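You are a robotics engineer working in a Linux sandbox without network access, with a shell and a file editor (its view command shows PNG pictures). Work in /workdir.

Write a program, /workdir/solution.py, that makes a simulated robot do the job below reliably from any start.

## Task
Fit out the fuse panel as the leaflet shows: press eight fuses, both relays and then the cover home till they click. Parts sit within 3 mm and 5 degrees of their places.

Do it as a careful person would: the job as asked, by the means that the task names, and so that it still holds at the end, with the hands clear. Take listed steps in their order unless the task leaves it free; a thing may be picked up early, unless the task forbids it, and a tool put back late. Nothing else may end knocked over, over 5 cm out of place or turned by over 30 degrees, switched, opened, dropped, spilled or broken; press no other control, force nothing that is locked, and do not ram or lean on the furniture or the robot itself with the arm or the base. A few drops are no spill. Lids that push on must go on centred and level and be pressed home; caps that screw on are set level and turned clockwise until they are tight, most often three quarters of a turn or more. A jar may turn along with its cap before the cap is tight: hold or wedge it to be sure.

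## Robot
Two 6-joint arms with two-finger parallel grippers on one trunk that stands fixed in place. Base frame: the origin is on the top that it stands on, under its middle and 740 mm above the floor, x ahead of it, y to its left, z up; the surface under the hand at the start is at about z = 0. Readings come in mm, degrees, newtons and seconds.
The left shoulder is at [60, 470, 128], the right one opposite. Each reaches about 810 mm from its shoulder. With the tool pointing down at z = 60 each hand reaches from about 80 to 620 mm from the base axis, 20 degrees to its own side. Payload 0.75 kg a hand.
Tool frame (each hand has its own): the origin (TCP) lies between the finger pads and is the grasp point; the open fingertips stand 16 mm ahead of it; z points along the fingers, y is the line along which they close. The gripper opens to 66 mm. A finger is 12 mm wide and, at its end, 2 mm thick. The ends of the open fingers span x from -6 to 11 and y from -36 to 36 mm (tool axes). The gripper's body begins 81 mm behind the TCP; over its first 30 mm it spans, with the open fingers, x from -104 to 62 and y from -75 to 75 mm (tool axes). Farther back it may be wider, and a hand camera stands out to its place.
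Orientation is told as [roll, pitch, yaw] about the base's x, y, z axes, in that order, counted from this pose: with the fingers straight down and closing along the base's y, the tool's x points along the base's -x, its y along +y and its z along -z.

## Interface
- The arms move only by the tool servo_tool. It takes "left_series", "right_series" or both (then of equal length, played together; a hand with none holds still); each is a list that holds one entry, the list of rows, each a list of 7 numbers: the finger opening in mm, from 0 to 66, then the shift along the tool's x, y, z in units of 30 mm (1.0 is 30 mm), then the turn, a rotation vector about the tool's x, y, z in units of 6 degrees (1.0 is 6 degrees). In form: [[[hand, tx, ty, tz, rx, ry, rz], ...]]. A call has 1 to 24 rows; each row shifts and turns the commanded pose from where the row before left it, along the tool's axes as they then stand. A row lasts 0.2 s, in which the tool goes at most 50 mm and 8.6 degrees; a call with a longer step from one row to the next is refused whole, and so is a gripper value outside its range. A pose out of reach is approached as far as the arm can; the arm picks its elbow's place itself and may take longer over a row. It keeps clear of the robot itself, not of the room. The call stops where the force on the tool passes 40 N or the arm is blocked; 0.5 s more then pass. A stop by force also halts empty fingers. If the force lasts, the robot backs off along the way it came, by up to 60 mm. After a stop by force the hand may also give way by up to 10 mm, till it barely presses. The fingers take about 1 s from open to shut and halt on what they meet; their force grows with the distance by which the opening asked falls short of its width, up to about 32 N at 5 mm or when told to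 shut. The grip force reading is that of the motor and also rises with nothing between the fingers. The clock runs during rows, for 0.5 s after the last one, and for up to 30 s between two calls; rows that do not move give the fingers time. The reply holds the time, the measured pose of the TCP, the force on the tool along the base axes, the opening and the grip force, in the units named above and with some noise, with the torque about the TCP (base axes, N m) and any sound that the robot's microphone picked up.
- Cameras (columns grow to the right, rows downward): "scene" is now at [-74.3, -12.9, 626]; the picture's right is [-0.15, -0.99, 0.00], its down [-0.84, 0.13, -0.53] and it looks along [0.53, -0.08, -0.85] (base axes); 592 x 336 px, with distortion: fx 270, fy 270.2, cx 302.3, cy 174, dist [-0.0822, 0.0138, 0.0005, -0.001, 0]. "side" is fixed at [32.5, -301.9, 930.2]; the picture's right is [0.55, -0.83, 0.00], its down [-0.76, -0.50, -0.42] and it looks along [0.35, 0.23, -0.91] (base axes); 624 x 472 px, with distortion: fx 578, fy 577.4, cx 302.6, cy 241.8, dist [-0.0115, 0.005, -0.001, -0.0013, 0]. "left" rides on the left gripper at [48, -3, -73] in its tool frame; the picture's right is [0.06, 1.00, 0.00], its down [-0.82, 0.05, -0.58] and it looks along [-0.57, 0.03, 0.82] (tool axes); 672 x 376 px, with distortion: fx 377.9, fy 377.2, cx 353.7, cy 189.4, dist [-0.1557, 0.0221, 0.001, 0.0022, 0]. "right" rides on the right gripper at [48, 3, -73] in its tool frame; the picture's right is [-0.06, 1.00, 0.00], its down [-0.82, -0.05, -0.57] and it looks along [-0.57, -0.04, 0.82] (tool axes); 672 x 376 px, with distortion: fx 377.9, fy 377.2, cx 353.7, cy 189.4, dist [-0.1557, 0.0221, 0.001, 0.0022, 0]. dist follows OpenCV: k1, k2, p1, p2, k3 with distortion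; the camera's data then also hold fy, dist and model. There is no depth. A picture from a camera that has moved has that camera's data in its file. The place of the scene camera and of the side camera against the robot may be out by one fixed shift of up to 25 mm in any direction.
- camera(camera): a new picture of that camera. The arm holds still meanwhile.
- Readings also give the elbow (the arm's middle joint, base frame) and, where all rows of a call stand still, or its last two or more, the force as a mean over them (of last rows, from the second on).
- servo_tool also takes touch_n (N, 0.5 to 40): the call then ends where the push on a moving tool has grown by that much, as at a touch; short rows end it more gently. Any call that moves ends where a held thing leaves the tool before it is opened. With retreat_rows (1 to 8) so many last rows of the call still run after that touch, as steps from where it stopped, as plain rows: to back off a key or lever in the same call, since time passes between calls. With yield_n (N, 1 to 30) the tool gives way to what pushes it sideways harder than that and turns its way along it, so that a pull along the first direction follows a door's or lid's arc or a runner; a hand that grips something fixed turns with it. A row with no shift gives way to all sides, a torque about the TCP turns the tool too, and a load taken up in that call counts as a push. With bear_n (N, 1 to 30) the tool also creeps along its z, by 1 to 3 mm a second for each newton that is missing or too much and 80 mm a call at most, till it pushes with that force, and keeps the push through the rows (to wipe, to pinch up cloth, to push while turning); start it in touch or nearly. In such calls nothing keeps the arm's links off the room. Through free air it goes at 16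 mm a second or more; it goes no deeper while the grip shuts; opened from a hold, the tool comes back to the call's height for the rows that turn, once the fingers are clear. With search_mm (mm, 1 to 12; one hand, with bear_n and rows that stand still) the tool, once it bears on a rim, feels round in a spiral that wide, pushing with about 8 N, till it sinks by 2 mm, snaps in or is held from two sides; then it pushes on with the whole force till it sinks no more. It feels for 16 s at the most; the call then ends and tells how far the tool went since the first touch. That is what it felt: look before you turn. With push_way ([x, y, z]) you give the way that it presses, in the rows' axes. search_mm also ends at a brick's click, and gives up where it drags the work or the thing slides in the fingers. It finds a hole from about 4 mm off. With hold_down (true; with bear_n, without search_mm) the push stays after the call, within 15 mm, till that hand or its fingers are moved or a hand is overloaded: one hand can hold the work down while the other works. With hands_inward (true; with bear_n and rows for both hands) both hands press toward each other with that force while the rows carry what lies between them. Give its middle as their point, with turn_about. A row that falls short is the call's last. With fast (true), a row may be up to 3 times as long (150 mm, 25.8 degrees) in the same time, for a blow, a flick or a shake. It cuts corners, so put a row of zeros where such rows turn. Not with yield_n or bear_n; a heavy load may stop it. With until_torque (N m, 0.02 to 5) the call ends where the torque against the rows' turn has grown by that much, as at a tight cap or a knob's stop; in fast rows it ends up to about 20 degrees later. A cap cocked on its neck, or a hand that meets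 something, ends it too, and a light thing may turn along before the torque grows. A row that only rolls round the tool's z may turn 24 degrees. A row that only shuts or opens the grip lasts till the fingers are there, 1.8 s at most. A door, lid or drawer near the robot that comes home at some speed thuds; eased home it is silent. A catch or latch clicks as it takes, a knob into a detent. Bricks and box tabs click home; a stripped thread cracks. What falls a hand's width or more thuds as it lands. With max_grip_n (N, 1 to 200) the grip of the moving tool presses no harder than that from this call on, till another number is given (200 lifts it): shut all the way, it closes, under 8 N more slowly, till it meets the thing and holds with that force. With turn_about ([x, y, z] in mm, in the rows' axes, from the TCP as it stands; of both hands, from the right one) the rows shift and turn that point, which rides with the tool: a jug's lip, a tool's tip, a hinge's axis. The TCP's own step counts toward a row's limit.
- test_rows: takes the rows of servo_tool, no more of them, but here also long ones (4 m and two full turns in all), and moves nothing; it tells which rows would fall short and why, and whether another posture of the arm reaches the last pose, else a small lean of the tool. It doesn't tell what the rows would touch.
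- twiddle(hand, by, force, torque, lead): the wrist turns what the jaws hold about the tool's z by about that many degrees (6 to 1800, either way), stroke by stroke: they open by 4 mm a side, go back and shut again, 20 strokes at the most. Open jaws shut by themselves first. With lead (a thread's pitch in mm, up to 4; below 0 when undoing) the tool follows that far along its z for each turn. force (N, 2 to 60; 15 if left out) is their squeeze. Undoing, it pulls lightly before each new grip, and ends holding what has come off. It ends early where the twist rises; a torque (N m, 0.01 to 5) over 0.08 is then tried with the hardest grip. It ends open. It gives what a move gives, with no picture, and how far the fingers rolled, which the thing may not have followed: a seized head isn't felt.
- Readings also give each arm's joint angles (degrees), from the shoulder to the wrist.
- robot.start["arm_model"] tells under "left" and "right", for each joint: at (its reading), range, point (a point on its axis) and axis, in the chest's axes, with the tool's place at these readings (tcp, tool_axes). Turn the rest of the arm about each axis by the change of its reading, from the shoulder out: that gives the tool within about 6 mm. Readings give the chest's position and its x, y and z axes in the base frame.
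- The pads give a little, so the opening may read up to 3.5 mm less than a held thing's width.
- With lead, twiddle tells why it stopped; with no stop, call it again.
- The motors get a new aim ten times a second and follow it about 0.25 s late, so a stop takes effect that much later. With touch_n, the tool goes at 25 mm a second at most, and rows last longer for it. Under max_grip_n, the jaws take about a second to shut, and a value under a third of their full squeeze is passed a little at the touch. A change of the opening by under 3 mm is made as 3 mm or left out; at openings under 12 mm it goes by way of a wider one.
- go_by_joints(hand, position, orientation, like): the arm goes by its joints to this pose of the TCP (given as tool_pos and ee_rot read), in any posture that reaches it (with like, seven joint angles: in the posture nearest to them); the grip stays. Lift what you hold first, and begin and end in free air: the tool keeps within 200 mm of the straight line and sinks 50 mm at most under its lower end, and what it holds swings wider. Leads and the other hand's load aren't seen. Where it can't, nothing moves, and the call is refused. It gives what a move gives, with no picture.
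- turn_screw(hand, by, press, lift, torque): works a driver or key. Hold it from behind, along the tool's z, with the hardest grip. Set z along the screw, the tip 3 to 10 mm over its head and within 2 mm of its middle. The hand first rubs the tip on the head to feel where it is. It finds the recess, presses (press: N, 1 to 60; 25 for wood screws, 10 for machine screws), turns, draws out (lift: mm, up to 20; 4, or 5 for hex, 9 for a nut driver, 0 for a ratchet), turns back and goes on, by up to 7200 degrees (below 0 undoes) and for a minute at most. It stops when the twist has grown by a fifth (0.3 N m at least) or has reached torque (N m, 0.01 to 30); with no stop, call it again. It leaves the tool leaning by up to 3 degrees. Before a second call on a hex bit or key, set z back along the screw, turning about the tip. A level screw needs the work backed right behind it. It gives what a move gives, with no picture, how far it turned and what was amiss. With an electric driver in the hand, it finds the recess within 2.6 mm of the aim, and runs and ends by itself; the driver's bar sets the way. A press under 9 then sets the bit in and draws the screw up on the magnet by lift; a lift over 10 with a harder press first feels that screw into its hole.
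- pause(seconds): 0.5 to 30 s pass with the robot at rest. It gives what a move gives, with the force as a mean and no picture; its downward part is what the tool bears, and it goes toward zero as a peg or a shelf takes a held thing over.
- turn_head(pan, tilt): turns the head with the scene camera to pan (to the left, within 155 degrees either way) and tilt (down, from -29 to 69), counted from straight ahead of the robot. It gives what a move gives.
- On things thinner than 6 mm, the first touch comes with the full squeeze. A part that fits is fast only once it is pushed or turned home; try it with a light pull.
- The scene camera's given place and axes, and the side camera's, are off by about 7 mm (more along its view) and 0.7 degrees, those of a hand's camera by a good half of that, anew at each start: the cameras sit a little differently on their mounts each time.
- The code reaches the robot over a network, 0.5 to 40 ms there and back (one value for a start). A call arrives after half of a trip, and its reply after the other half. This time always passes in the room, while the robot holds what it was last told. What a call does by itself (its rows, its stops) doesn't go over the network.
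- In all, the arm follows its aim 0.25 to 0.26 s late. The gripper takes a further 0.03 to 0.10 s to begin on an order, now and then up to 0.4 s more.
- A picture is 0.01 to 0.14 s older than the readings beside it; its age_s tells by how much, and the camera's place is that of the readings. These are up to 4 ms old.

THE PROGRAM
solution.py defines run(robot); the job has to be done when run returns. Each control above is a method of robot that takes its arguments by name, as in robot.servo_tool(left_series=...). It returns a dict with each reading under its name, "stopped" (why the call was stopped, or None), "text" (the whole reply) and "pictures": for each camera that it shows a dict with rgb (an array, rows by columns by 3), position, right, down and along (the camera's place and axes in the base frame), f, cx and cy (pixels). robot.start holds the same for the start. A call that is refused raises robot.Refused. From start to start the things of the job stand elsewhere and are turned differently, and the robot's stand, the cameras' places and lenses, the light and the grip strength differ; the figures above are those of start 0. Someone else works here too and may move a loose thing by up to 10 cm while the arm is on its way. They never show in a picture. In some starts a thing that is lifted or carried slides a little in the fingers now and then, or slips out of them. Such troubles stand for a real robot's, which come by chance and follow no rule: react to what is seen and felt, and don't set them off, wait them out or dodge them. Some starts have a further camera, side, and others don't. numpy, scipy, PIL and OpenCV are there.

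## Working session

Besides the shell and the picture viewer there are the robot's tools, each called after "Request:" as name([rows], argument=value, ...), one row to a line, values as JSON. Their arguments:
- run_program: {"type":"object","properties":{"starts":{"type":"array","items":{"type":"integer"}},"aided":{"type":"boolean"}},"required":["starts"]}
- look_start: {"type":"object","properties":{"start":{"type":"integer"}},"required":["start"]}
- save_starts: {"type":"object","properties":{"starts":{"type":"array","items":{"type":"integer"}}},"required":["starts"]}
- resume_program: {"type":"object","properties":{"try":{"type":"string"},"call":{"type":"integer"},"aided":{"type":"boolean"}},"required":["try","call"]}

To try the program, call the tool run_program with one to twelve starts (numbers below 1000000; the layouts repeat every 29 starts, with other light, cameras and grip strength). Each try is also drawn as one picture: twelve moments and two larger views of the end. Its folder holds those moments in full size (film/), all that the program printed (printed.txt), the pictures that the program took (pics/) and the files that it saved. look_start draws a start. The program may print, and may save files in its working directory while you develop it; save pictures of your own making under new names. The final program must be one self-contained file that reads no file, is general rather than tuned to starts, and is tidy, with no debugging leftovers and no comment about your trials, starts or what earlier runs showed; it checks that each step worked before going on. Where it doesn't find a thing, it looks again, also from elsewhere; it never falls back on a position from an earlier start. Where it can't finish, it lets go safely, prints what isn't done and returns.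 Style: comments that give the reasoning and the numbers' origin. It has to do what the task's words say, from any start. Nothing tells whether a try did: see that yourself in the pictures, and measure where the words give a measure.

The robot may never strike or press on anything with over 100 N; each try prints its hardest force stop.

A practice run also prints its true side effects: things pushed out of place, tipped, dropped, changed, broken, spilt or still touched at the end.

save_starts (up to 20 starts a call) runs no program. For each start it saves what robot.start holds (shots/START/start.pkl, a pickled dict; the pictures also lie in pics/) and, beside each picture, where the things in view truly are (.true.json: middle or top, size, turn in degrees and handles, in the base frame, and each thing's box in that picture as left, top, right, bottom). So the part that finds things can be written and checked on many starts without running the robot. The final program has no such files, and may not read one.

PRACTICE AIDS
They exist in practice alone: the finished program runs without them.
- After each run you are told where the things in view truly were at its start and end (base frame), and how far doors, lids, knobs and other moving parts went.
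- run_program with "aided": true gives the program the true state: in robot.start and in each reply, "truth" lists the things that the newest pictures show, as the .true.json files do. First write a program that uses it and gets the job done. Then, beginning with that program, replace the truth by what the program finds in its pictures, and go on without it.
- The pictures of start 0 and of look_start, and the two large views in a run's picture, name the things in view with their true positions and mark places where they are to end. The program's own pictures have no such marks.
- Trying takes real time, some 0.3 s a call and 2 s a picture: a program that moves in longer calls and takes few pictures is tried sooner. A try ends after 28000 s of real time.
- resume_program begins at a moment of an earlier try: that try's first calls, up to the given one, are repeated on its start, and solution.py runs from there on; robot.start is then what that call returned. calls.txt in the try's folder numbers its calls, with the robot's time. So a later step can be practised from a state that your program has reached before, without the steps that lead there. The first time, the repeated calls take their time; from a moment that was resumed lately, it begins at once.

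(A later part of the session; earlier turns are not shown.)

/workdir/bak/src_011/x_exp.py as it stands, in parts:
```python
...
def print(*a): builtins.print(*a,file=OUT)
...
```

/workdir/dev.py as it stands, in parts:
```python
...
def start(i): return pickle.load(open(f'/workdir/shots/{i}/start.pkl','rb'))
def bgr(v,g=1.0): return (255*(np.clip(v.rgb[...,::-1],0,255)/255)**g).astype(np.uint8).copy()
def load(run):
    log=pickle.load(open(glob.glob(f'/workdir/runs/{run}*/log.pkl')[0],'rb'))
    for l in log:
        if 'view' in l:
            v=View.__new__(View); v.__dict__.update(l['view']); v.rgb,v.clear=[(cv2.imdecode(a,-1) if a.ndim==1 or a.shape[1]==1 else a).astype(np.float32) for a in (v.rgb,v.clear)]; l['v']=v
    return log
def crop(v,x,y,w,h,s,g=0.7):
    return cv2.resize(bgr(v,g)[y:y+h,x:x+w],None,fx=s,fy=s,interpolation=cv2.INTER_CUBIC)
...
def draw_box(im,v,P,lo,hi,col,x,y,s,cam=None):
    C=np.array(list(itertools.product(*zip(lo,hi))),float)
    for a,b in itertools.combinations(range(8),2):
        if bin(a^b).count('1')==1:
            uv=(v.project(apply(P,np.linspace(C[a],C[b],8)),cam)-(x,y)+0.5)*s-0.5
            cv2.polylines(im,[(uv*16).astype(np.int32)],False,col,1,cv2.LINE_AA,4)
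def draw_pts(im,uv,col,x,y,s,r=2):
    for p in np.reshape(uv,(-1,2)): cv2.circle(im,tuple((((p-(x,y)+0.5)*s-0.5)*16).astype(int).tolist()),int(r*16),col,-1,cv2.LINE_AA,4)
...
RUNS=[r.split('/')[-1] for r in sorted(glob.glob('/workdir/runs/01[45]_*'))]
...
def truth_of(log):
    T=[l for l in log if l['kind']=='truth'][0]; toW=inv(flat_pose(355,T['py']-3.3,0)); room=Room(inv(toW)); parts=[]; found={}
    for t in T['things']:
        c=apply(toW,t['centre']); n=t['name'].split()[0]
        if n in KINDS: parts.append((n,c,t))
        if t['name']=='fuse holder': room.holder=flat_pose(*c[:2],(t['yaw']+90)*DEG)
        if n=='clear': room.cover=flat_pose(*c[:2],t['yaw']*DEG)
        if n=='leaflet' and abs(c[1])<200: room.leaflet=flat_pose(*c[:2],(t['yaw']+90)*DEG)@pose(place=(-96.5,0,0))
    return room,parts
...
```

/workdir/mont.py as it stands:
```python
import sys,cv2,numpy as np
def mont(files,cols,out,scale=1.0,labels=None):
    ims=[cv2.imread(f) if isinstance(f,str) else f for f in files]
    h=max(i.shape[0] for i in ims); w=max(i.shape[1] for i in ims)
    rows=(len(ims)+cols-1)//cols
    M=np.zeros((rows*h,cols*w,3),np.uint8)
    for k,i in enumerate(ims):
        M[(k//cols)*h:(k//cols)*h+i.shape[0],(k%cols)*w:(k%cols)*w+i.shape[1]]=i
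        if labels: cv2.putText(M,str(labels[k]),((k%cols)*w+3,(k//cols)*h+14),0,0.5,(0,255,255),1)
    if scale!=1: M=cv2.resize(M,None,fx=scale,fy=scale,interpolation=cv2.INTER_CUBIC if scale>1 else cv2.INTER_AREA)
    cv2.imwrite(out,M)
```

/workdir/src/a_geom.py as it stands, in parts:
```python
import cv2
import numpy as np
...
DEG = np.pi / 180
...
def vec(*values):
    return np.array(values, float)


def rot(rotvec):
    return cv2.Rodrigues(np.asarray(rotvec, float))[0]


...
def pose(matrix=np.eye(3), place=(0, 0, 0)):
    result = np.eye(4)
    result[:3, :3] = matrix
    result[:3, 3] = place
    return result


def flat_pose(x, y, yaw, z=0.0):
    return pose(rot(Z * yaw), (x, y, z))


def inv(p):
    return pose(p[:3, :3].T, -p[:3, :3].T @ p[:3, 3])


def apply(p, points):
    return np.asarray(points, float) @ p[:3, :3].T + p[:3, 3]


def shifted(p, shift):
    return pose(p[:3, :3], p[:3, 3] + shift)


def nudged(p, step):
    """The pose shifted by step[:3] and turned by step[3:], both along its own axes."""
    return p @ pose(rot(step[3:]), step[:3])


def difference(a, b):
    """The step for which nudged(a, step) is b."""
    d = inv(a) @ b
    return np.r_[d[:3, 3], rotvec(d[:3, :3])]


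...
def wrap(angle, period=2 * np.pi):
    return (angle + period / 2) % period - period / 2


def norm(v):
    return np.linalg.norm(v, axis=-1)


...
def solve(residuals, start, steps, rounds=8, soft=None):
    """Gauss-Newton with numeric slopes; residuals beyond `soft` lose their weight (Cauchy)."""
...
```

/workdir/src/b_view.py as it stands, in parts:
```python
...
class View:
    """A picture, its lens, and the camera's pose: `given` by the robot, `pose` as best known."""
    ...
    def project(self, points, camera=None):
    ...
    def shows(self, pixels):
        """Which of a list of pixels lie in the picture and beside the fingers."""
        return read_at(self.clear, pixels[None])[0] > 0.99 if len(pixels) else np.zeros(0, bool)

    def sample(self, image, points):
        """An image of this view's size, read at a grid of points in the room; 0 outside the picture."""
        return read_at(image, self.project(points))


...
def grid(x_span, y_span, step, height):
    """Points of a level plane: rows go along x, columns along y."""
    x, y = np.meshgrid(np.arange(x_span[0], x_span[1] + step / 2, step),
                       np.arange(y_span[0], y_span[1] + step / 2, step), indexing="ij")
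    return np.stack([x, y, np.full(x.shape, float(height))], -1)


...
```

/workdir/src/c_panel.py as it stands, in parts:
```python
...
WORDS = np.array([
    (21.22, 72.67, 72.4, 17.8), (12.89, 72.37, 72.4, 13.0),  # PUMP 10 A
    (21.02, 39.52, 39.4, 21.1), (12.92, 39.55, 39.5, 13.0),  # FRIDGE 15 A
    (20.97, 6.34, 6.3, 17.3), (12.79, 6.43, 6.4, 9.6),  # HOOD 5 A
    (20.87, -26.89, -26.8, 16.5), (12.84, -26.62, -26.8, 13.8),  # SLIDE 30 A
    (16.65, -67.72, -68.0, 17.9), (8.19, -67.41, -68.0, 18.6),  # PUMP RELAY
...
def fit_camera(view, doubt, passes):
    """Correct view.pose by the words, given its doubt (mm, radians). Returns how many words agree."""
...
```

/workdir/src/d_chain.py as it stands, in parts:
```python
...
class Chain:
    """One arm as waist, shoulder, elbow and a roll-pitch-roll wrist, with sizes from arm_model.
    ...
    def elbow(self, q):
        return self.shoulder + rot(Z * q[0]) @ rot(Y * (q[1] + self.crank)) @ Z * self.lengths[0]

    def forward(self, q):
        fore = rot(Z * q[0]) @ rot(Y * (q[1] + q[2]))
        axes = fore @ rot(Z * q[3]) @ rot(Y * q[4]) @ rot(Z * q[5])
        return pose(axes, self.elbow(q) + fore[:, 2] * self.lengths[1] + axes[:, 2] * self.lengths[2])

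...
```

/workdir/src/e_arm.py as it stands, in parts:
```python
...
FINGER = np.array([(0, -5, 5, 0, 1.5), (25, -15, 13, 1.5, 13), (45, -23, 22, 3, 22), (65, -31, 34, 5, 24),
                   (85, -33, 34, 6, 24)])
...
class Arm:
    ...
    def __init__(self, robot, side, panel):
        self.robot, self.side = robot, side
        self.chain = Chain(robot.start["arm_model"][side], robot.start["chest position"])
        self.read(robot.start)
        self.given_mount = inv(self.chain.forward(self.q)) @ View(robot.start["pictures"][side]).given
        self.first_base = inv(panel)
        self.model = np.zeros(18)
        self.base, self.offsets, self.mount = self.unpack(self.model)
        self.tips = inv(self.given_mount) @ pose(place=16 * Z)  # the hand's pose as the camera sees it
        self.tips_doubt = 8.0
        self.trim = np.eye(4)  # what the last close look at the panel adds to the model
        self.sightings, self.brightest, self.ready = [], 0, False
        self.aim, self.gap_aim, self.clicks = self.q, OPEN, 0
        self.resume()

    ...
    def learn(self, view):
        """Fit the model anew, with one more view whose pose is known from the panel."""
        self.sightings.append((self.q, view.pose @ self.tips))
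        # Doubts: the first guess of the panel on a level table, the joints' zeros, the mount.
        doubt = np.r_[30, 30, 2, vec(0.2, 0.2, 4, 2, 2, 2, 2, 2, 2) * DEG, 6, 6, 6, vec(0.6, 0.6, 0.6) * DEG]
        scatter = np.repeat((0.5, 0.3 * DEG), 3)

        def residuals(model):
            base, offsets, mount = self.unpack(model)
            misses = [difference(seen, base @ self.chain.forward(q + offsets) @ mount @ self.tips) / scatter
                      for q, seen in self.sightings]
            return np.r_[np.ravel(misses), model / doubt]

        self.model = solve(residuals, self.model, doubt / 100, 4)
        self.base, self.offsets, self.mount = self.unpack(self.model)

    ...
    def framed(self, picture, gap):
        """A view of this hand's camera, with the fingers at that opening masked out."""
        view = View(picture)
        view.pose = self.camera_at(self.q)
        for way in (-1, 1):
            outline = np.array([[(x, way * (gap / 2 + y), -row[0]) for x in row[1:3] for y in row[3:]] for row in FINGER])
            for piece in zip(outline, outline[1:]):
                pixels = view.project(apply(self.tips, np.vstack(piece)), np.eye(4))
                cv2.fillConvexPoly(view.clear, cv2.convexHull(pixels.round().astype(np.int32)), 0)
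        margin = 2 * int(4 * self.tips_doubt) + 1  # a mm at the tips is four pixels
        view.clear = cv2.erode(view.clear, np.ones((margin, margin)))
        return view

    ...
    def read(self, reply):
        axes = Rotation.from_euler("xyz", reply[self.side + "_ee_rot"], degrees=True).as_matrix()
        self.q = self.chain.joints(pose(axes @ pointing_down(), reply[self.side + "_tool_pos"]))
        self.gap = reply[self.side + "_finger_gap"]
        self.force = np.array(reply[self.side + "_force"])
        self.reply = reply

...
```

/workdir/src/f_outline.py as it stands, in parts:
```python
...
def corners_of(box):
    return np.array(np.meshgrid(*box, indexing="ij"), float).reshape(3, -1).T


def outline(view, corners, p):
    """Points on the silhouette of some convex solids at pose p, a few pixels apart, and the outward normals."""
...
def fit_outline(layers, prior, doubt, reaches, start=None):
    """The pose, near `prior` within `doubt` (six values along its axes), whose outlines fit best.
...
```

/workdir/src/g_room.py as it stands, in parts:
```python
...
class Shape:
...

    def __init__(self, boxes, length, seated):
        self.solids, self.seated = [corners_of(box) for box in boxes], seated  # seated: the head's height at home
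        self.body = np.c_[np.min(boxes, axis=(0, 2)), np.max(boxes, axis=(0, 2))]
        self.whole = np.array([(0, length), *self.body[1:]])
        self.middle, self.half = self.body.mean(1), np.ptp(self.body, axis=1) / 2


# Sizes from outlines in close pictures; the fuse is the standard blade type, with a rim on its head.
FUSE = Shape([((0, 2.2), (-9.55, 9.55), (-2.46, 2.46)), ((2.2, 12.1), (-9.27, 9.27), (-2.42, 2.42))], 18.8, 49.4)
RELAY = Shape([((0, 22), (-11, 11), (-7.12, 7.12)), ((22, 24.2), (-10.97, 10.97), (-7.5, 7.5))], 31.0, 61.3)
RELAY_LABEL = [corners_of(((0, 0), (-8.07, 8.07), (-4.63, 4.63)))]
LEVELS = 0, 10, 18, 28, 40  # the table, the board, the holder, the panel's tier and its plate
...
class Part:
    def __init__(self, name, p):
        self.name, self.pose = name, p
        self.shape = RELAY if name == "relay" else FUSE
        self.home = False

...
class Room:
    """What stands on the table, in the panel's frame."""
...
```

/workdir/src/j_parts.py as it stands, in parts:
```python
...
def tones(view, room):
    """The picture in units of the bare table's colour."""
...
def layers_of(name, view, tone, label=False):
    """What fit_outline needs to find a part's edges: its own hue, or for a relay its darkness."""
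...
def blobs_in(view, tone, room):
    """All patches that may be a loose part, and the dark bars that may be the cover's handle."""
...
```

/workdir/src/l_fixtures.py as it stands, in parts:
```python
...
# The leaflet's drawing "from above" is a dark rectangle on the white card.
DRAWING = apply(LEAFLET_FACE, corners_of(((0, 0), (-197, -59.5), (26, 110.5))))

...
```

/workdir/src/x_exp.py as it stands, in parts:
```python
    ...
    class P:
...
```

```bash
cd /workdir; sed -i "s/T\['py'\]-3.3/T['py']/" dev.py; sed -i 's/((0, 0), (-197, -59.5), (26, 110.5))/((0, 0), (-197, -59.5), (26, 110.5))/; /dbg(/d' src/l_fixtures.py; cat > src/k_locate.py <<'E'

# ---------------------------------------------------------------- how a part lies

# Turns of a part, coarse but complete for a box: heading, nose up or down, roll.
TURNS = np.array(np.meshgrid(np.arange(0, 180, 4), np.arange(-80, 91, 10), np.arange(-75, 91, 15))).reshape(3, -1).T
TURN_AXES = Rotation.from_euler("ZYX", TURNS, degrees=True).as_matrix()


def crossing(blobs):
    """The point nearest to all their lines of sight; where these are nearly one, the level decides."""
    across = [np.eye(3) - np.outer(blob.ray, blob.ray) / (blob.ray @ blob.ray) for blob in blobs]
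    weak = 0.01 * np.outer(Z, Z)
    return np.linalg.solve(sum(across) + weak, sum(a @ blob.view.pose[:3, 3] for a, blob in zip(across, blobs)) + weak @ blobs[0].point)


def likely_turns(shape, blobs, centre):
    """Axes for which a box is as wide as the patches, whichever way across: a flat one or two, then others."""
    misfit = 0
    for blob in blobs:
        ways = np.c_[np.cos(np.arange(12) * 15 * DEG), np.sin(np.arange(12) * 15 * DEG)]
        local = apply(inv(blob.view.pose), centre)
        widths = np.ptp(blob.rays @ ways.T, axis=0) * local[2]
        across = np.c_[ways, -ways @ local[:2] / local[2]] @ blob.view.pose[:3, :3].T
        excess = 2 * np.abs(across @ TURN_AXES) @ shape.half - widths
        misfit = misfit + ((excess - np.clip(excess.mean(1), -1, 1)[:, None]) ** 2).mean(1)
    flat = ~TURNS[:, 1:].any(1)
    choices = []
    for allowed, count in ((flat, 1 + (shape is RELAY)), (~flat, 5)):
        for _ in range(count):
            choices.append(TURN_AXES[np.where(allowed, misfit, np.inf).argmin()])
            allowed = allowed & (np.abs((TURN_AXES * choices[-1]).sum(1)).min(1) < np.cos(25 * DEG))
    return choices


def pin_contrast(shape, view, tone, p):
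    """How clearly two bright or dark pins, with a gap between, stand out of the part's foot."""
    middle, half, height = shape.pins
    side = np.sign(apply(inv(p), view.pose[:3, 3])[2])
    along = np.linspace(shape.body[0, 1] + 2, shape.whole[0, 1] - 1.2, 5)
    strips = apply(p, [[(x, y, side * height) for x in along] for y in (-middle - half - 1.6, -middle, 0, middle, middle + half + 1.6)])
    if not view.shows(view.project(strips.reshape(-1, 3))).all():
        return 0.0
    level = view.sample(cv2.GaussianBlur(tone, (0, 0), 0.7), strips).mean(1)
    steps = level[[1, 1, 3, 3]] - level[[0, 2, 2, 4]]
    typical = steps.mean(0)
    return max(np.sort(steps @ typical)[:2].mean() / (norm(typical) * np.sqrt(3) + 1e-6), 0) / level.mean()


def turned_round(shape, p):
    """The same body with its head where its foot was."""
    return p @ pose(rot(Z * np.pi), 2 * shape.middle)


def locate(blobs, tone_of):
    """A part's pose from its patches in close views: (pose, share of outline that fits, lead of the pins' end)."""
    name, shape = blobs[0].name, RELAY if blobs[0].name == "relay" else FUSE
    centre = crossing(blobs)
    if abs(centre[2] - blobs[0].point[2]) < 9:  # on the top that it seemed to be on
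        level = min(blob.level for blob in blobs)
    else:
        level = min(LEVELS, key=lambda top: abs(centre[2] - shape.half[2] - 2 - top))
    fits = []
    for axes in likely_turns(shape, blobs, centre):
        flat = axes[2, 2] > 0.999
        height = level + np.abs(axes[2]) @ shape.half
        points = [blob.at(height) for blob in blobs]
        middle = np.average(points, axis=0, weights=[(blob.ray[2] / norm(blob.ray)) ** 8 for blob in blobs])
        layers = []
        for blob, point in zip(blobs, points):  # the views are a mm or two apart: bring them together
            view = copy.copy(blob.view)
            view.pose = shifted(view.pose, middle - point)
            layers += layers_of(name, view, tone_of[blob.view])
        tilt = 1 if flat else 12
        p, shares = fit_outline(layers, pose(axes, middle - axes @ shape.middle), np.r_[2, 2, 0.5 if flat else 2, vec(tilt, tilt, 12) * DEG], (6, 4, 2))
        for way in (p, turned_round(shape, p)):
            pins = sum(pin_contrast(shape, layer[0], tone_of[blob.view], way) for blob, layer in zip(blobs, layers))
            sunk = level - apply(way, corners_of(shape.whole) * vec(1, 0.7, 0.2))[:, 2].min()
            fits.append((np.mean(shares) + 0.1 * flat + 0.5 * min(pins, 0.3) - 0.2 * (sunk > 2), way, np.mean(shares), pins))
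    _, best, share, pins = max(fits, key=lambda fit: fit[0])
    rival = max([0] + [fit[3] for fit in fits if fit[1][:3, 0] @ best[:3, 0] < 0.5 and fit[2] > share - 0.25])
    return best if best[2, 2] >= 0 else best @ pose(rot(X * np.pi)), share, pins - rival
E
python3 - <<'E'
p='/workdir/src/g_room.py'; s=open(p).read()
s=s.replace("def __init__(self, boxes, length, seated):","def __init__(self, boxes, length, pins, seated):\n        self.pins = pins  # y of a pin's middle, half its width, and z of its outer face")
s=s.replace("18.8, 49.4)","18.8, (4.6, 2.6, 0.3), 49.4)").replace("31.0, 61.3)","31.0, (4.5, 1.4, 4.0), 61.3)")
open(p,'w').write(s)
E
sed -i 's/^import cv2$/import copy\n\nimport cv2/' src/a_geom.py
cat > t.py <<'E'
from dev import *
ims=[];rel=[];rows=[]
for r in RUNS:
    log=load(r); room,parts=truth_of(log); room.cover=None
    for t in [l for l in log if l['kind']=='target']:
        c=t['c']-Y*3.3; n=t['thing']['name'].split()[0]; V=[l['v'] for l in log if l['kind']=='pic' and l['tag']==t['tag']]; T={v:tones(v,room) for v in V}; B=[]
        for v in V:
            b=[b for b in blobs_in(v,T[v],room) if b.name==n and norm(b.point-c)<22]
            if b: B.append(b[0])
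        if len(B)<len(V): print(r,n,c,'blobs',len(B),'of',len(V))
        if not B: continue
        t0=time.time(); p,s,lead=locate(B,T); sh=RELAY if n=='relay' else FUSE; mid=apply(p,(sh.whole[0,1]/2,0,0))
        tilt=np.arccos(-p[2,0])/DEG; dy=wrap(np.arctan2(p[1,1],p[0,1])-t['thing']['yaw']*DEG,np.pi)/DEG
        rows.append(np.r_[mid-c,dy,tilt-t['thing']['tilt'],s,lead,time.time()-t0])
        if norm(mid-c)>4 or abs(dy)>4 or abs(tilt-t['thing']['tilt'])>4 or s<0.8 or lead<0.08:
            print(r,n,c,t['thing']['tilt'],rows[-1])
            for v in V[:3]:
                x,y=(v.project(c)-50).astype(int); im=crop(v,x,y,100,100,1.6,.8); draw_box(im,v,p,*sh.body.T,(0,255,255),x,y,1.6); draw_pts(im,v.project(apply(p,(sh.whole[0,1],0,0))),(255,0,255),x,y,1.6); ims.append(im)
        if n=='relay' and len(rel)<8 and t['thing']['tilt']==90: rel.append(np.uint8(V[0].sample(V[0].rgb,apply(p,grid((15,35),(-12,12),.15,4))))[...,::-1].copy())
rows=np.array(rows); print(len(rows)); print(np.percentile(rows,(0,5,50,95,100),axis=0))
mont(rel+ims[:56],8,'v/a.png')
E
rm v/a.png; python3 t.py
```

```text
014_start12 relay [-97. -41.   8.] blobs 1 of 2
014_start12 relay [-97. -41.   8.] 90 [ 5.25  2.54  0.51 -0.47  0.4   0.91 -0.01  0.12]
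014_start13 relay [100.  38.   8.] 90 [ 0.67  0.41  0.95 -0.3  -9.06  0.92  1.31  0.21]
014_start13 relay [ 143. -101.    8.] 90 [ 0.73 -0.78  2.2   0.72  1.67  0.73  0.7   0.22]
014_start13 orange [  78. -115.    8.] 131 [ 1.92  0.34  1.61  0.04 16.69  0.89  0.15  0.19]
014_start27 relay [ 39. 178.   8.] 90 [ 0.62  0.71  2.19 -0.44  4.77  0.67  1.12  0.21]
014_start27 blue [113. -92.   3.] 90 [ -0.4   -0.09   1.09   0.41 -35.6    1.     0.88   0.13]
014_start27 blue [-143.  -93.    3.] 90 [-0.42  1.34  0.41 -0.51 -8.65  0.94  0.36  0.13]
014_start27 yellow [ -81. -118.    8.] 128 [-1.25 -0.92  1.86  0.16 16.21  0.85 -0.08  0.18]
014_start7 relay [ 86. 147.   8.] 90 [ 0.45  2.23  2.23 -0.17  0.62  0.68  0.43  0.2 ]
014_start7 blue [-84. 118.   3.] 90 [ 1.29  0.8  -0.99 -0.27  2.19  0.8   0.27  0.13]
014_start7 brown [-120.   19.    3.] 90 [ 0.16  0.05 -1.08  0.4   2.08  0.91  0.01  0.13]
014_start7 green [-165.  -31.    3.] 90 [ 0.91 -0.33 -1.01  0.36  1.79  0.8   0.26  0.13]
014_start7 red [ 108. -134.    3.] 90 [  0.74   0.93   1.24  -0.24 -34.4    0.99   0.91   0.14]
015_start35 red [-124.   42.    3.] 90 [-0.68 -0.04 -0.57  0.5   3.37  0.98  0.01  0.13]
015_start35 blue [  -5. -295.    3.] 90 [ 0.63 -0.01  3.17 -0.05 24.04  0.89 -0.01  0.13]
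015_start39 relay [87. 14.  8.] 90 [0.85 0.37 1.41 0.36 2.42 0.54 0.82 0.19]
015_start43 red [ 152. -258.    3.] 90 [ 1.69  2.4   2.9   0.08 19.58  0.95  1.07  0.13]
015_start47 relay [ 91. 104.  13.] blobs 2 of 3
015_start47 relay [ 91. 104.  13.] 74 [-1.99 -2.7   5.02 -0.01 76.22  0.5  -0.03  0.19]
015_start47 relay [118.  46.   8.] 90 [ 0.12 -0.43  2.04  0.12 -1.68  0.79  0.75  0.21]
015_start48 relay [-190.  -31.    8.] 90 [ 1.12  0.43  2.02 -0.65  0.35  0.71  0.19  0.2 ]
015_start48 relay [  -1. -133.   12.] blobs 0 of 3
015_start50 relay [-114. -116.    8.] 90 [ 1.23 -1.95  0.12  0.56 -1.6   0.63  0.41  0.21]
015_start50 yellow [ 118. -314.    3.] 90 [  3.17   0.79   1.41  -1.37 -31.11   0.99   0.85   0.13]Traceback (most recent call last):
  File "/workdir/t.py", line 6, in <module>
    c=t['c']-Y*3.3; n=t['thing']['name'].split()[0]; V=[l['v'] for l in log if l['kind']=='pic' and l['tag']==t['tag']]; T={v:tones(v,room) for v in V}; B=[]
                                                                                                                              ~~~~~^^^^^^^^
  File "/workdir/src/j_parts.py", line 18, in tones
    return view.rgb / np.float32(np.percentile(samples, 60 if len(pixels) > 8 else 85, axis=0) + 1)
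                                 ~~~~~~~~~~~~~^^^^^^^^^^^^^^^^^^^^^^^^^^^^^^^^^^^^^^^^^^^^^^^^
    return _quantile_unchecked(
        a, q, axis, out, overwrite_input, method, keepdims, weights)
    return _ureduce(a,
                    func=_quantile_ureduce_func,
    ...<5 lines>...
                    overwrite_input=overwrite_input,
                    method=method)
    r = func(a, **kwargs)
    result = _quantile(arr,
                       quantiles=q,
    ...<2 lines>...
                       out=out,
                       weights=wgt)
    slices_having_nans = np.isnan(arr[-1, ...])
                                  ~~~^^^^^^^^^
IndexError: index -1 is out of bounds for axis 0 with size 0
```

View /workdir/v/a.png

```text
The path /workdir/v/a.png does not exist. Please provide a valid path.
```

```bash
cd /workdir; cat > t2.py <<'E'
from dev import *
for r in RUNS:
    log=load(r)
    for l in log:
        if l['kind']=='pic' and l['v'].clear.mean()<0.5: print(r,l['tag'],l['v'].clear.mean(),l['gap'],l['tips'][:3,3])
E
python3 t2.py | grep -v cal; grep tips runs/015_*/out.txt
```

```text
015_start51 cover 0.0 65.9 [  2.33 -18.54  87.58]
015_start51 cover 0.0 65.9 [  2.33 -18.54  87.58]
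015_start51 close0 0.0 65.9 [  2.33 -18.54  87.58]
015_start51 close0 0.0 65.9 [  2.33 -18.54  87.58]
runs/015_start35/out.txt:54 tips True [ 3.57 -0.31 14.59] res [0.29 0.22 0.38 0.21 0.25 0.11] [ 0.69 -0.24  0.02 -2.91 -1.66 -2.95]
runs/015_start35/out.txt:103 tips True [ 3.79  0.49 14.88] res [0.49 0.8  0.56 0.27 0.37 0.18] [-0.55  0.14  0.03 -0.46  1.99 -1.45]
runs/015_start39/out.txt:55 tips True [ 3.41 -0.29 15.49] res [0.7  0.34 0.54 0.28 0.25 0.28] [ 0.72  0.04 -0.1  -1.85  0.44 -1.77]
runs/015_start39/out.txt:99 tips True [ 3.64  0.69 14.63] res [0.32 0.52 0.64 0.62 0.36 0.32] [-0.24  0.31 -0.42  0.31 -0.22  0.92]
runs/015_start43/out.txt:57 tips True [ 3.3  -0.5  14.21] res [0.8  0.71 1.2  0.26 0.48 0.35] [-0.05  0.37 -0.94 -0.71 -0.74 -0.27]
runs/015_start43/out.txt:102 tips True [ 4.26  0.57 13.64] res [0.91 1.27 0.53 0.45 0.47 0.33] [ 0.21  0.32 -0.2  -1.3  -0.05  1.06]
runs/015_start47/out.txt:52 tips True [ 3.38 -1.41 14.08] res [0.75 0.49 1.12 0.44 0.61 0.49] [ 0.54  0.7  -1.2  -0.2   2.62 -5.06]
runs/015_start47/out.txt:95 tips True [ 3.57  0.75 15.16] res [0.45 0.53 0.33 0.22 0.13 0.12] [-0.26  0.03 -0.08  1.81 -1.57  3.06]
runs/015_start48/out.txt:51 tips True [ 3.24 -1.66 14.51] res [0.65 0.45 1.08 0.37 0.63 0.34] [ 0.13  0.45 -0.56  0.86  1.79 -3.47]
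runs/015_start48/out.txt:110 tips True [ 3.42 -0.77 15.07] res [0.59 0.62 0.53 0.29 0.73 0.15] [-0.3  -0.38  0.57  0.85 -0.94  1.73]
runs/015_start50/out.txt:54 tips True [ 2.91 -0.08 15.94] res [0.48 0.39 0.69 0.23 0.38 0.18] [ 0.15  0.1  -0.23  0.15  1.13  1.77]
runs/015_start50/out.txt:98 tips True [ 4.57  0.65 13.58] res [0.75 0.73 0.35 0.3  0.31 0.18] [ 0.13  0.2  -0.39  0.52 -2.08  2.72]
runs/015_start51/out.txt:50 tips True [ 3.55 -1.35 13.6 ] res [0.77 0.98 0.89 0.5  0.46 0.49] [ 0.26  0.39 -0.76 -0.6   0.09 -5.03]
runs/015_start51/out.txt:108 tips True [ 2.98 -0.28 15.64] res [0.44 0.76 0.33 0.29 0.41 0.22] [-0.26 -0.51  0.56  1.64 -0.25 -0.64]
runs/015_start57/out.txt:52 tips True [ 4.18 -3.46  9.95] res [0.94 1.43 4.15 0.76 0.65 0.49] [ 0.06 -1.19  0.59 -3.55 -2.2  -3.03]
runs/015_start57/out.txt:96 tips True [ 4.51  0.16 12.99] res [0.84 1.27 0.19 0.42 0.37 0.23] [ 0.04  0.48 -0.45  0.37 -1.56  3.06]
```

```bash
cd /workdir; head -7 runs/015_start57/out.txt; python3 - <<'E'
p='/workdir/src/e_arm.py'; s=open(p).read()
s=s.replace('''                pixels = view.project(apply(self.tips, np.vstack(piece)), np.eye(4))
''','''                ahead = np.maximum(apply(self.tips, np.vstack(piece)), (-np.inf, -np.inf, 6))  # their roots lie beside the lens
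                pixels = view.project(ahead, np.eye(4))
''')
open(p,'w').write(s)
E
cat > t2.py <<'E'
from dev import *
log=load('015_start51')
for l in log:
    if l['kind']=='pic' and l['v'].clear.mean()==0:
        v=l['v']; outline=np.array([[(x, (33 + y), -row[0]) for x in row[1:3] for y in row[3:]] for row in FINGER]); print(apply(l['tips'],outline[-1]), l['tips'][:3,:3]); break
log=load('015_start57'); P=[l for l in log if l['kind']=='pic' and l['side']=='left' and l['tag']=='cal']; ims=[]
for l in P[:6]:
    v=l['v']; im=bgr(v,.8)
    if 'fitted' in l: draw_pts(im,v.project(np.c_[WORDS[:,:2],np.full(20,40)],l['fitted']),(0,0,255),0,0,1,1.5)
    ims.append(im)
mont(ims,3,'v/a.png',.66)
E
python3 t2.py
```

```text
9 learn left [ -53.33   36.86   42.44  -20.38   74.08 -142.48] [  1.41   0.32 -11.81] [-0.64  5.33 -2.86]
20 learn left [-66.6   23.79  83.96  32.55  35.31 141.69] [-3.06  2.55  2.6 ] [ 0.33 -0.52 -0.08]
22 learn left [-68.79  49.56  19.7   31.31  92.09 133.28] [ -0.52  -0.53 -10.26] [-1.11  1.18 -1.19]
33 learn left [ -55.39   23.81   82.77  -23.29   36.19 -141.41] [ 1.54 -4.34 -2.03] [ 0.26 -0.17 -0.96]
40 learn left [-51.12  24.8   67.28  -0.32  88.6   41.58] [19.48  6.37  5.96] [ 2.2  -0.07  0.44]
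47 learn left [ -47.65   33.72   65.17  -41.75   63.97 -104.92] [-1.1  -0.68 -1.28] [ 0.14  0.8  -0.4 ]
52 tips True [ 4.18 -3.46  9.95] res [0.94 1.43 4.15 0.76 0.65 0.49] [ 0.06 -1.19  0.59 -3.55 -2.2  -3.03]
[[39.37 59.16 38.32]
 [57.33 60.03 38.96]
 [43.38  4.42 -0.11]
 [61.35  5.29  0.53]] [[ 0.06  1.   -0.  ]
 [-0.82  0.05 -0.57]
 [-0.57  0.04  0.82]]
```

View /workdir/v/a.png

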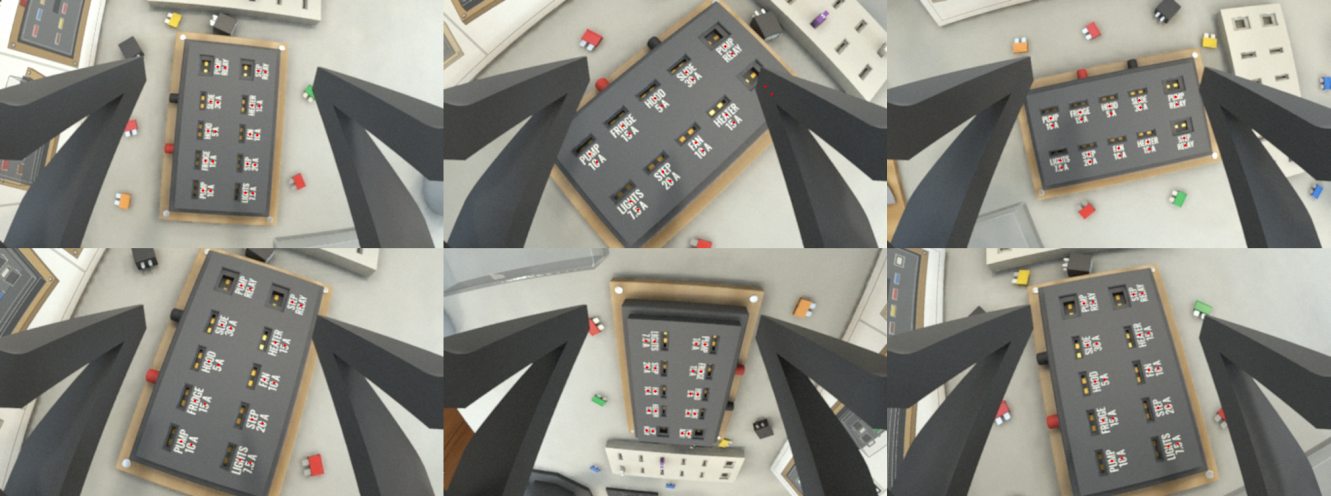

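```bash
cd /workdir; cat > t2.py <<'E'
from dev import *
st=start(0); ch={s:Chain(st['arm_model'][s],st['chest position']) for s in('left','right')}
D=[]
for r in RUNS:
    log=load(r)
    for side in ch:
        S=[]; tips=None
        for l in log:
            if l['kind']!='pic' or l['side']!=side: continue
            v=l['v']
            if 'fitted' in l: S.append((l['q'],l['fitted'],'cal'))
            elif l['tag']!='cal' and v.clear.any():
                tips=l['tips']; mount=inv(ch[side].forward(l['q']))@v.given
                if fit_camera(v,(10,3*DEG),(True,True,False,False))>=13: S.append((l['q'],v.pose,'x'))
        if tips is not None: D.append((r,side,S,tips,[inv(ch[side].forward(l['q']))@l['v'].given for l in log if l['kind']=='pic' and l['side']==side][0],[l for l in log if l['kind']=='truth'][0]['py']))
pickle.dump(D,open('/tmp/D.pkl','wb')); print([len(d[2]) for d in D])
E
python3 t2.py; cat > t2.py <<'E'
from dev import *
st=start(0); ch={s:Chain(st['arm_model'][s],st['chest position']) for s in('left','right')}
D=pickle.load(open('/tmp/D.pkl','rb'))
def torques(c,q):
    T=c.forward(q); el=c.elbow(q); wr=T[:3,3]-T[:3,2]*c.lengths[2]; fore=rot(Z*q[0])@rot(Y*(q[1]+q[2])); side=rot(Z*q[0])@Y
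    axes=[Z,side,side,fore[:,2],fore@rot(Z*q[3])@Y,T[:3,2]]; pts=[c.shoulder,c.shoulder,el,wr,wr,wr]
    masses=[(1.0,apply(T,(-12,0,-130)),6),(0.7,(el+wr)/2,3),(0.9,(c.shoulder+el)/2,2)]
    return np.array([sum(np.cross(p-pts[j],-Z*9.8e-3*m)@axes[j] for m,p,n in masses if j<n) for j in range(6)])
def fit(d,kd,bd,k0=np.zeros(6),b0=np.zeros(6),use=None,t0=0.05):
    r,side,S,tips,mount,py=d; c=ch[side]; tau=[torques(c,q) for q,_,_ in S]; base0=inv(flat_pose(355,py,0))
    doubt=np.r_[30,30,2,vec(.2,.2,4,2,2,2,2,2,2)*DEG,6,6,6,vec(.6,.6,.6)*DEG,kd*DEG+1e-7,bd*DEG+1e-7]
    def miss(m):
        base=nudged(np.eye(4),m[:6])@base0; mo=nudged(mount,m[12:18])
        return np.array([difference(p@tips,base@c.forward(q+m[6:12]+(m[18:24]+k0*DEG)*t+(m[24:]+b0*DEG)*np.tanh(t/t0))@mo@tips) for (q,p,_),t in zip(S,tau)])
    sc=np.repeat((.5,.3*DEG),3); m=solve(lambda m:np.r_[(miss(m)[:use]/sc).ravel(),m/doubt],np.zeros(30),doubt/100,3)
    return m,miss(m),np.array(tau)
o=np.zeros(6)
for name,kd,bd in (('none',o,o),('flex',vec(0,.5,.5,2,2,3),o),('lash',o,vec(0,0,0,1,1,1)),('both',vec(0,.5,.5,2,2,3),vec(0,0,0,1,1,1))):
    F=[fit(d,kd,bd) for d in D]; e=np.vstack([f[1] for f in F]); M=np.array([f[0] for f in F])
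    print(name,'rms',np.sqrt((e**2).mean(0))/np.repeat((1,DEG),3),'max',norm(e[:,:3]).max(),'\n   k',M[:,18:24].mean(0)/DEG,M[:,18:24].std(0)/DEG,'b',M[:,24:].mean(0)/DEG,M[:,24:].std(0)/DEG)
print(np.percentile(np.vstack([f[2] for f in F]),(2,50,98),axis=0))
E
python3 t2.py
```

```text
[6, 6, 6, 7, 6, 7, 7, 8, 6, 8, 6, 6, 6, 7, 6, 6, 6, 8, 6, 7, 7, 6, 7]
none rms [0.42 0.55 0.57 0.23 0.23 0.16] max 4.244501940195284 
   k [-0. -0.  0. -0.  0. -0.] [0. 0. 0. 0. 0. 0.] b [ 0.  0. -0. -0.  0. -0.] [0. 0. 0. 0. 0. 0.]
flex rms [0.38 0.51 0.35 0.22 0.22 0.15] max 2.5090536699666277 
   k [ 0.   -0.05 -0.01 -0.36  0.11 -0.02] [0.   0.08 0.28 0.35 0.51 0.13] b [ 0.  0. -0. -0. -0. -0.] [0. 0. 0. 0. 0. 0.]
lash rms [0.4  0.53 0.57 0.24 0.23 0.16] max 4.217669464510204 
   k [-0. -0.  0. -0.  0. -0.] [0. 0. 0. 0. 0. 0.] b [-0.    0.   -0.   -0.06 -0.01 -0.01] [0.   0.   0.   0.06 0.28 0.2 ]
both rms [0.34 0.47 0.35 0.22 0.22 0.15] max 2.0495099628194904 
   k [-0.   -0.05 -0.02 -0.06  0.1   0.01] [0.   0.08 0.28 0.77 0.58 0.08] b [ 0.    0.   -0.   -0.07  0.02  0.02] [0.   0.   0.   0.15 0.26 0.17]
[[ 0.    4.78  3.66 -0.4  -0.17 -0.01]
 [ 0.    8.18  4.09  0.03  0.15 -0.  ]
 [ 0.    9.58  4.32  0.39  0.39  0.01]]
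```

```bash
cd /workdir; sed -i 's/self.model = solve(residuals, self.model, doubt \/ 100, 4)/self.model = solve(residuals, self.model, doubt \/ 100, 4, 3 if len(self.sightings) > 4 else None)/' src/e_arm.py
sed -i "s/V=\[l\['v'\] for l in log if l\['kind'\]=='pic' and l\['tag'\]==t\['tag'\]\]/V=[l['v'] for l in log if l['kind']=='pic' and l['tag']==t['tag'] and l['v'].clear.any()]/" t.py 2>/dev/null
cat > t_loc.py <<'E'
from dev import *
import os
if not os.path.exists('/tmp/close.pkl'):
    C=[]
    for r in RUNS:
        log=load(r); room,parts=truth_of(log); room.cover=None
        for t in [l for l in log if l['kind']=='target']:
            V=[l['v'] for l in log if l['kind']=='pic' and l['tag']==t['tag'] and l['v'].clear.any()]
            for v in V: v.rgb=v.rgb.astype(np.uint8); v.clear=v.clear.astype(np.uint8)
            C.append((r,room.__dict__,t['c']-Y*3.3,t['thing'],[v.__dict__ for v in V]))
    pickle.dump(C,open('/tmp/close.pkl','wb'))
ims=[];rel=[];rows=[]
for r,rd,c,th,Vd in pickle.load(open('/tmp/close.pkl','rb')):
        room=Room(np.eye(4)); room.__dict__.update(rd); V=[]
        for d in Vd: v=View.__new__(View); v.__dict__.update(d); v.rgb=v.rgb.astype(np.float32); v.clear=v.clear.astype(np.float32); V.append(v)
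        n=th['name'].split()[0]; T={v:tones(v,room) for v in V}; B=[]
        for v in V:
            b=[b for b in blobs_in(v,T[v],room) if b.name==n and norm(b.point-c)<22]
            if b: B.append(b[0])
        if len(B)<len(V): print(r,n,c,'blobs',len(B),'of',len(V))
        p=None; bad=len(B)<len(V)
        if B:
            t0=time.time(); p,s,lead=locate(B,T); sh=RELAY if n=='relay' else FUSE; mid=apply(p,(sh.whole[0,1]/2,0,0))
            tilt=np.arccos(-p[2,0])/DEG; dy=wrap(np.arctan2(p[1,1],p[0,1])-th['yaw']*DEG,np.pi)/DEG
            rows.append(np.r_[mid-c,dy,tilt-th['tilt'],s,lead,time.time()-t0])
            if norm(mid-c)>4 or abs(dy)>4 or abs(tilt-th['tilt'])>10 or s<0.7 or lead<0.05: bad=True; print(r[4:],n,th['tilt'],rows[-1][:-1])
        if bad:
            for v in V[:3]:
                x,y=(v.project(c)-50).astype(int); im=crop(v,x,y,100,100,1.6,.8); ims.append(im)
                if p is not None: draw_box(im,v,p,*sh.body.T,(0,255,255),x,y,1.6); draw_pts(im,v.project(apply(p,(sh.whole[0,1],0,0))),(255,0,255),x,y,1.6)
        if len(sys.argv)>1 and n=='relay' and len(rel)<8 and th['tilt']==90 and B: rel.append(np.uint8(V[0].sample(V[0].rgb,apply(p,grid((15,35),(-12,12),.15,4))))[...,::-1].copy())
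rows=np.array(rows); print(len(rows)); print(np.percentile(rows,(0,5,50,95,100),axis=0))
mont(rel+ims[:48],8,'v/a.png')
E
rm -f v/a.png; python3 t_loc.py 1 | tail -12
```

```text
start50 yellow 90 [  3.17   0.79   1.41  -1.37 -31.11   0.99   0.85]
start51 relay 90 [ 2.28  1.44  3.01 -0.18  2.18  0.95  0.95]
015_start57 relay [  15. -135.    8.] blobs 0 of 2
start57 yellow 90 [  0.95   0.69   1.68  -0.21 -32.31   1.     1.15]
start57 blue 90 [ 3.35 -0.39  3.23 -0.17 -1.29  0.65  0.38]
start57 blue 90 [ 2.71 -0.56  3.4   0.19  2.1   0.71  0.47]
117
[[ -3.1   -2.7   -1.67  -1.37 -35.6    0.5   -0.08   0.1 ]
 [ -1.25  -1.17  -1.4   -0.66  -4.77   0.7    0.07   0.11]
 [  0.61   0.37  -0.64   0.     0.4    0.92   0.77   0.12]
 [  2.58   1.66   2.96   0.67   3.68   1.     1.39   0.19]
 [  5.25   2.54   5.02   1.1   76.22   1.     2.05   0.19]]
```

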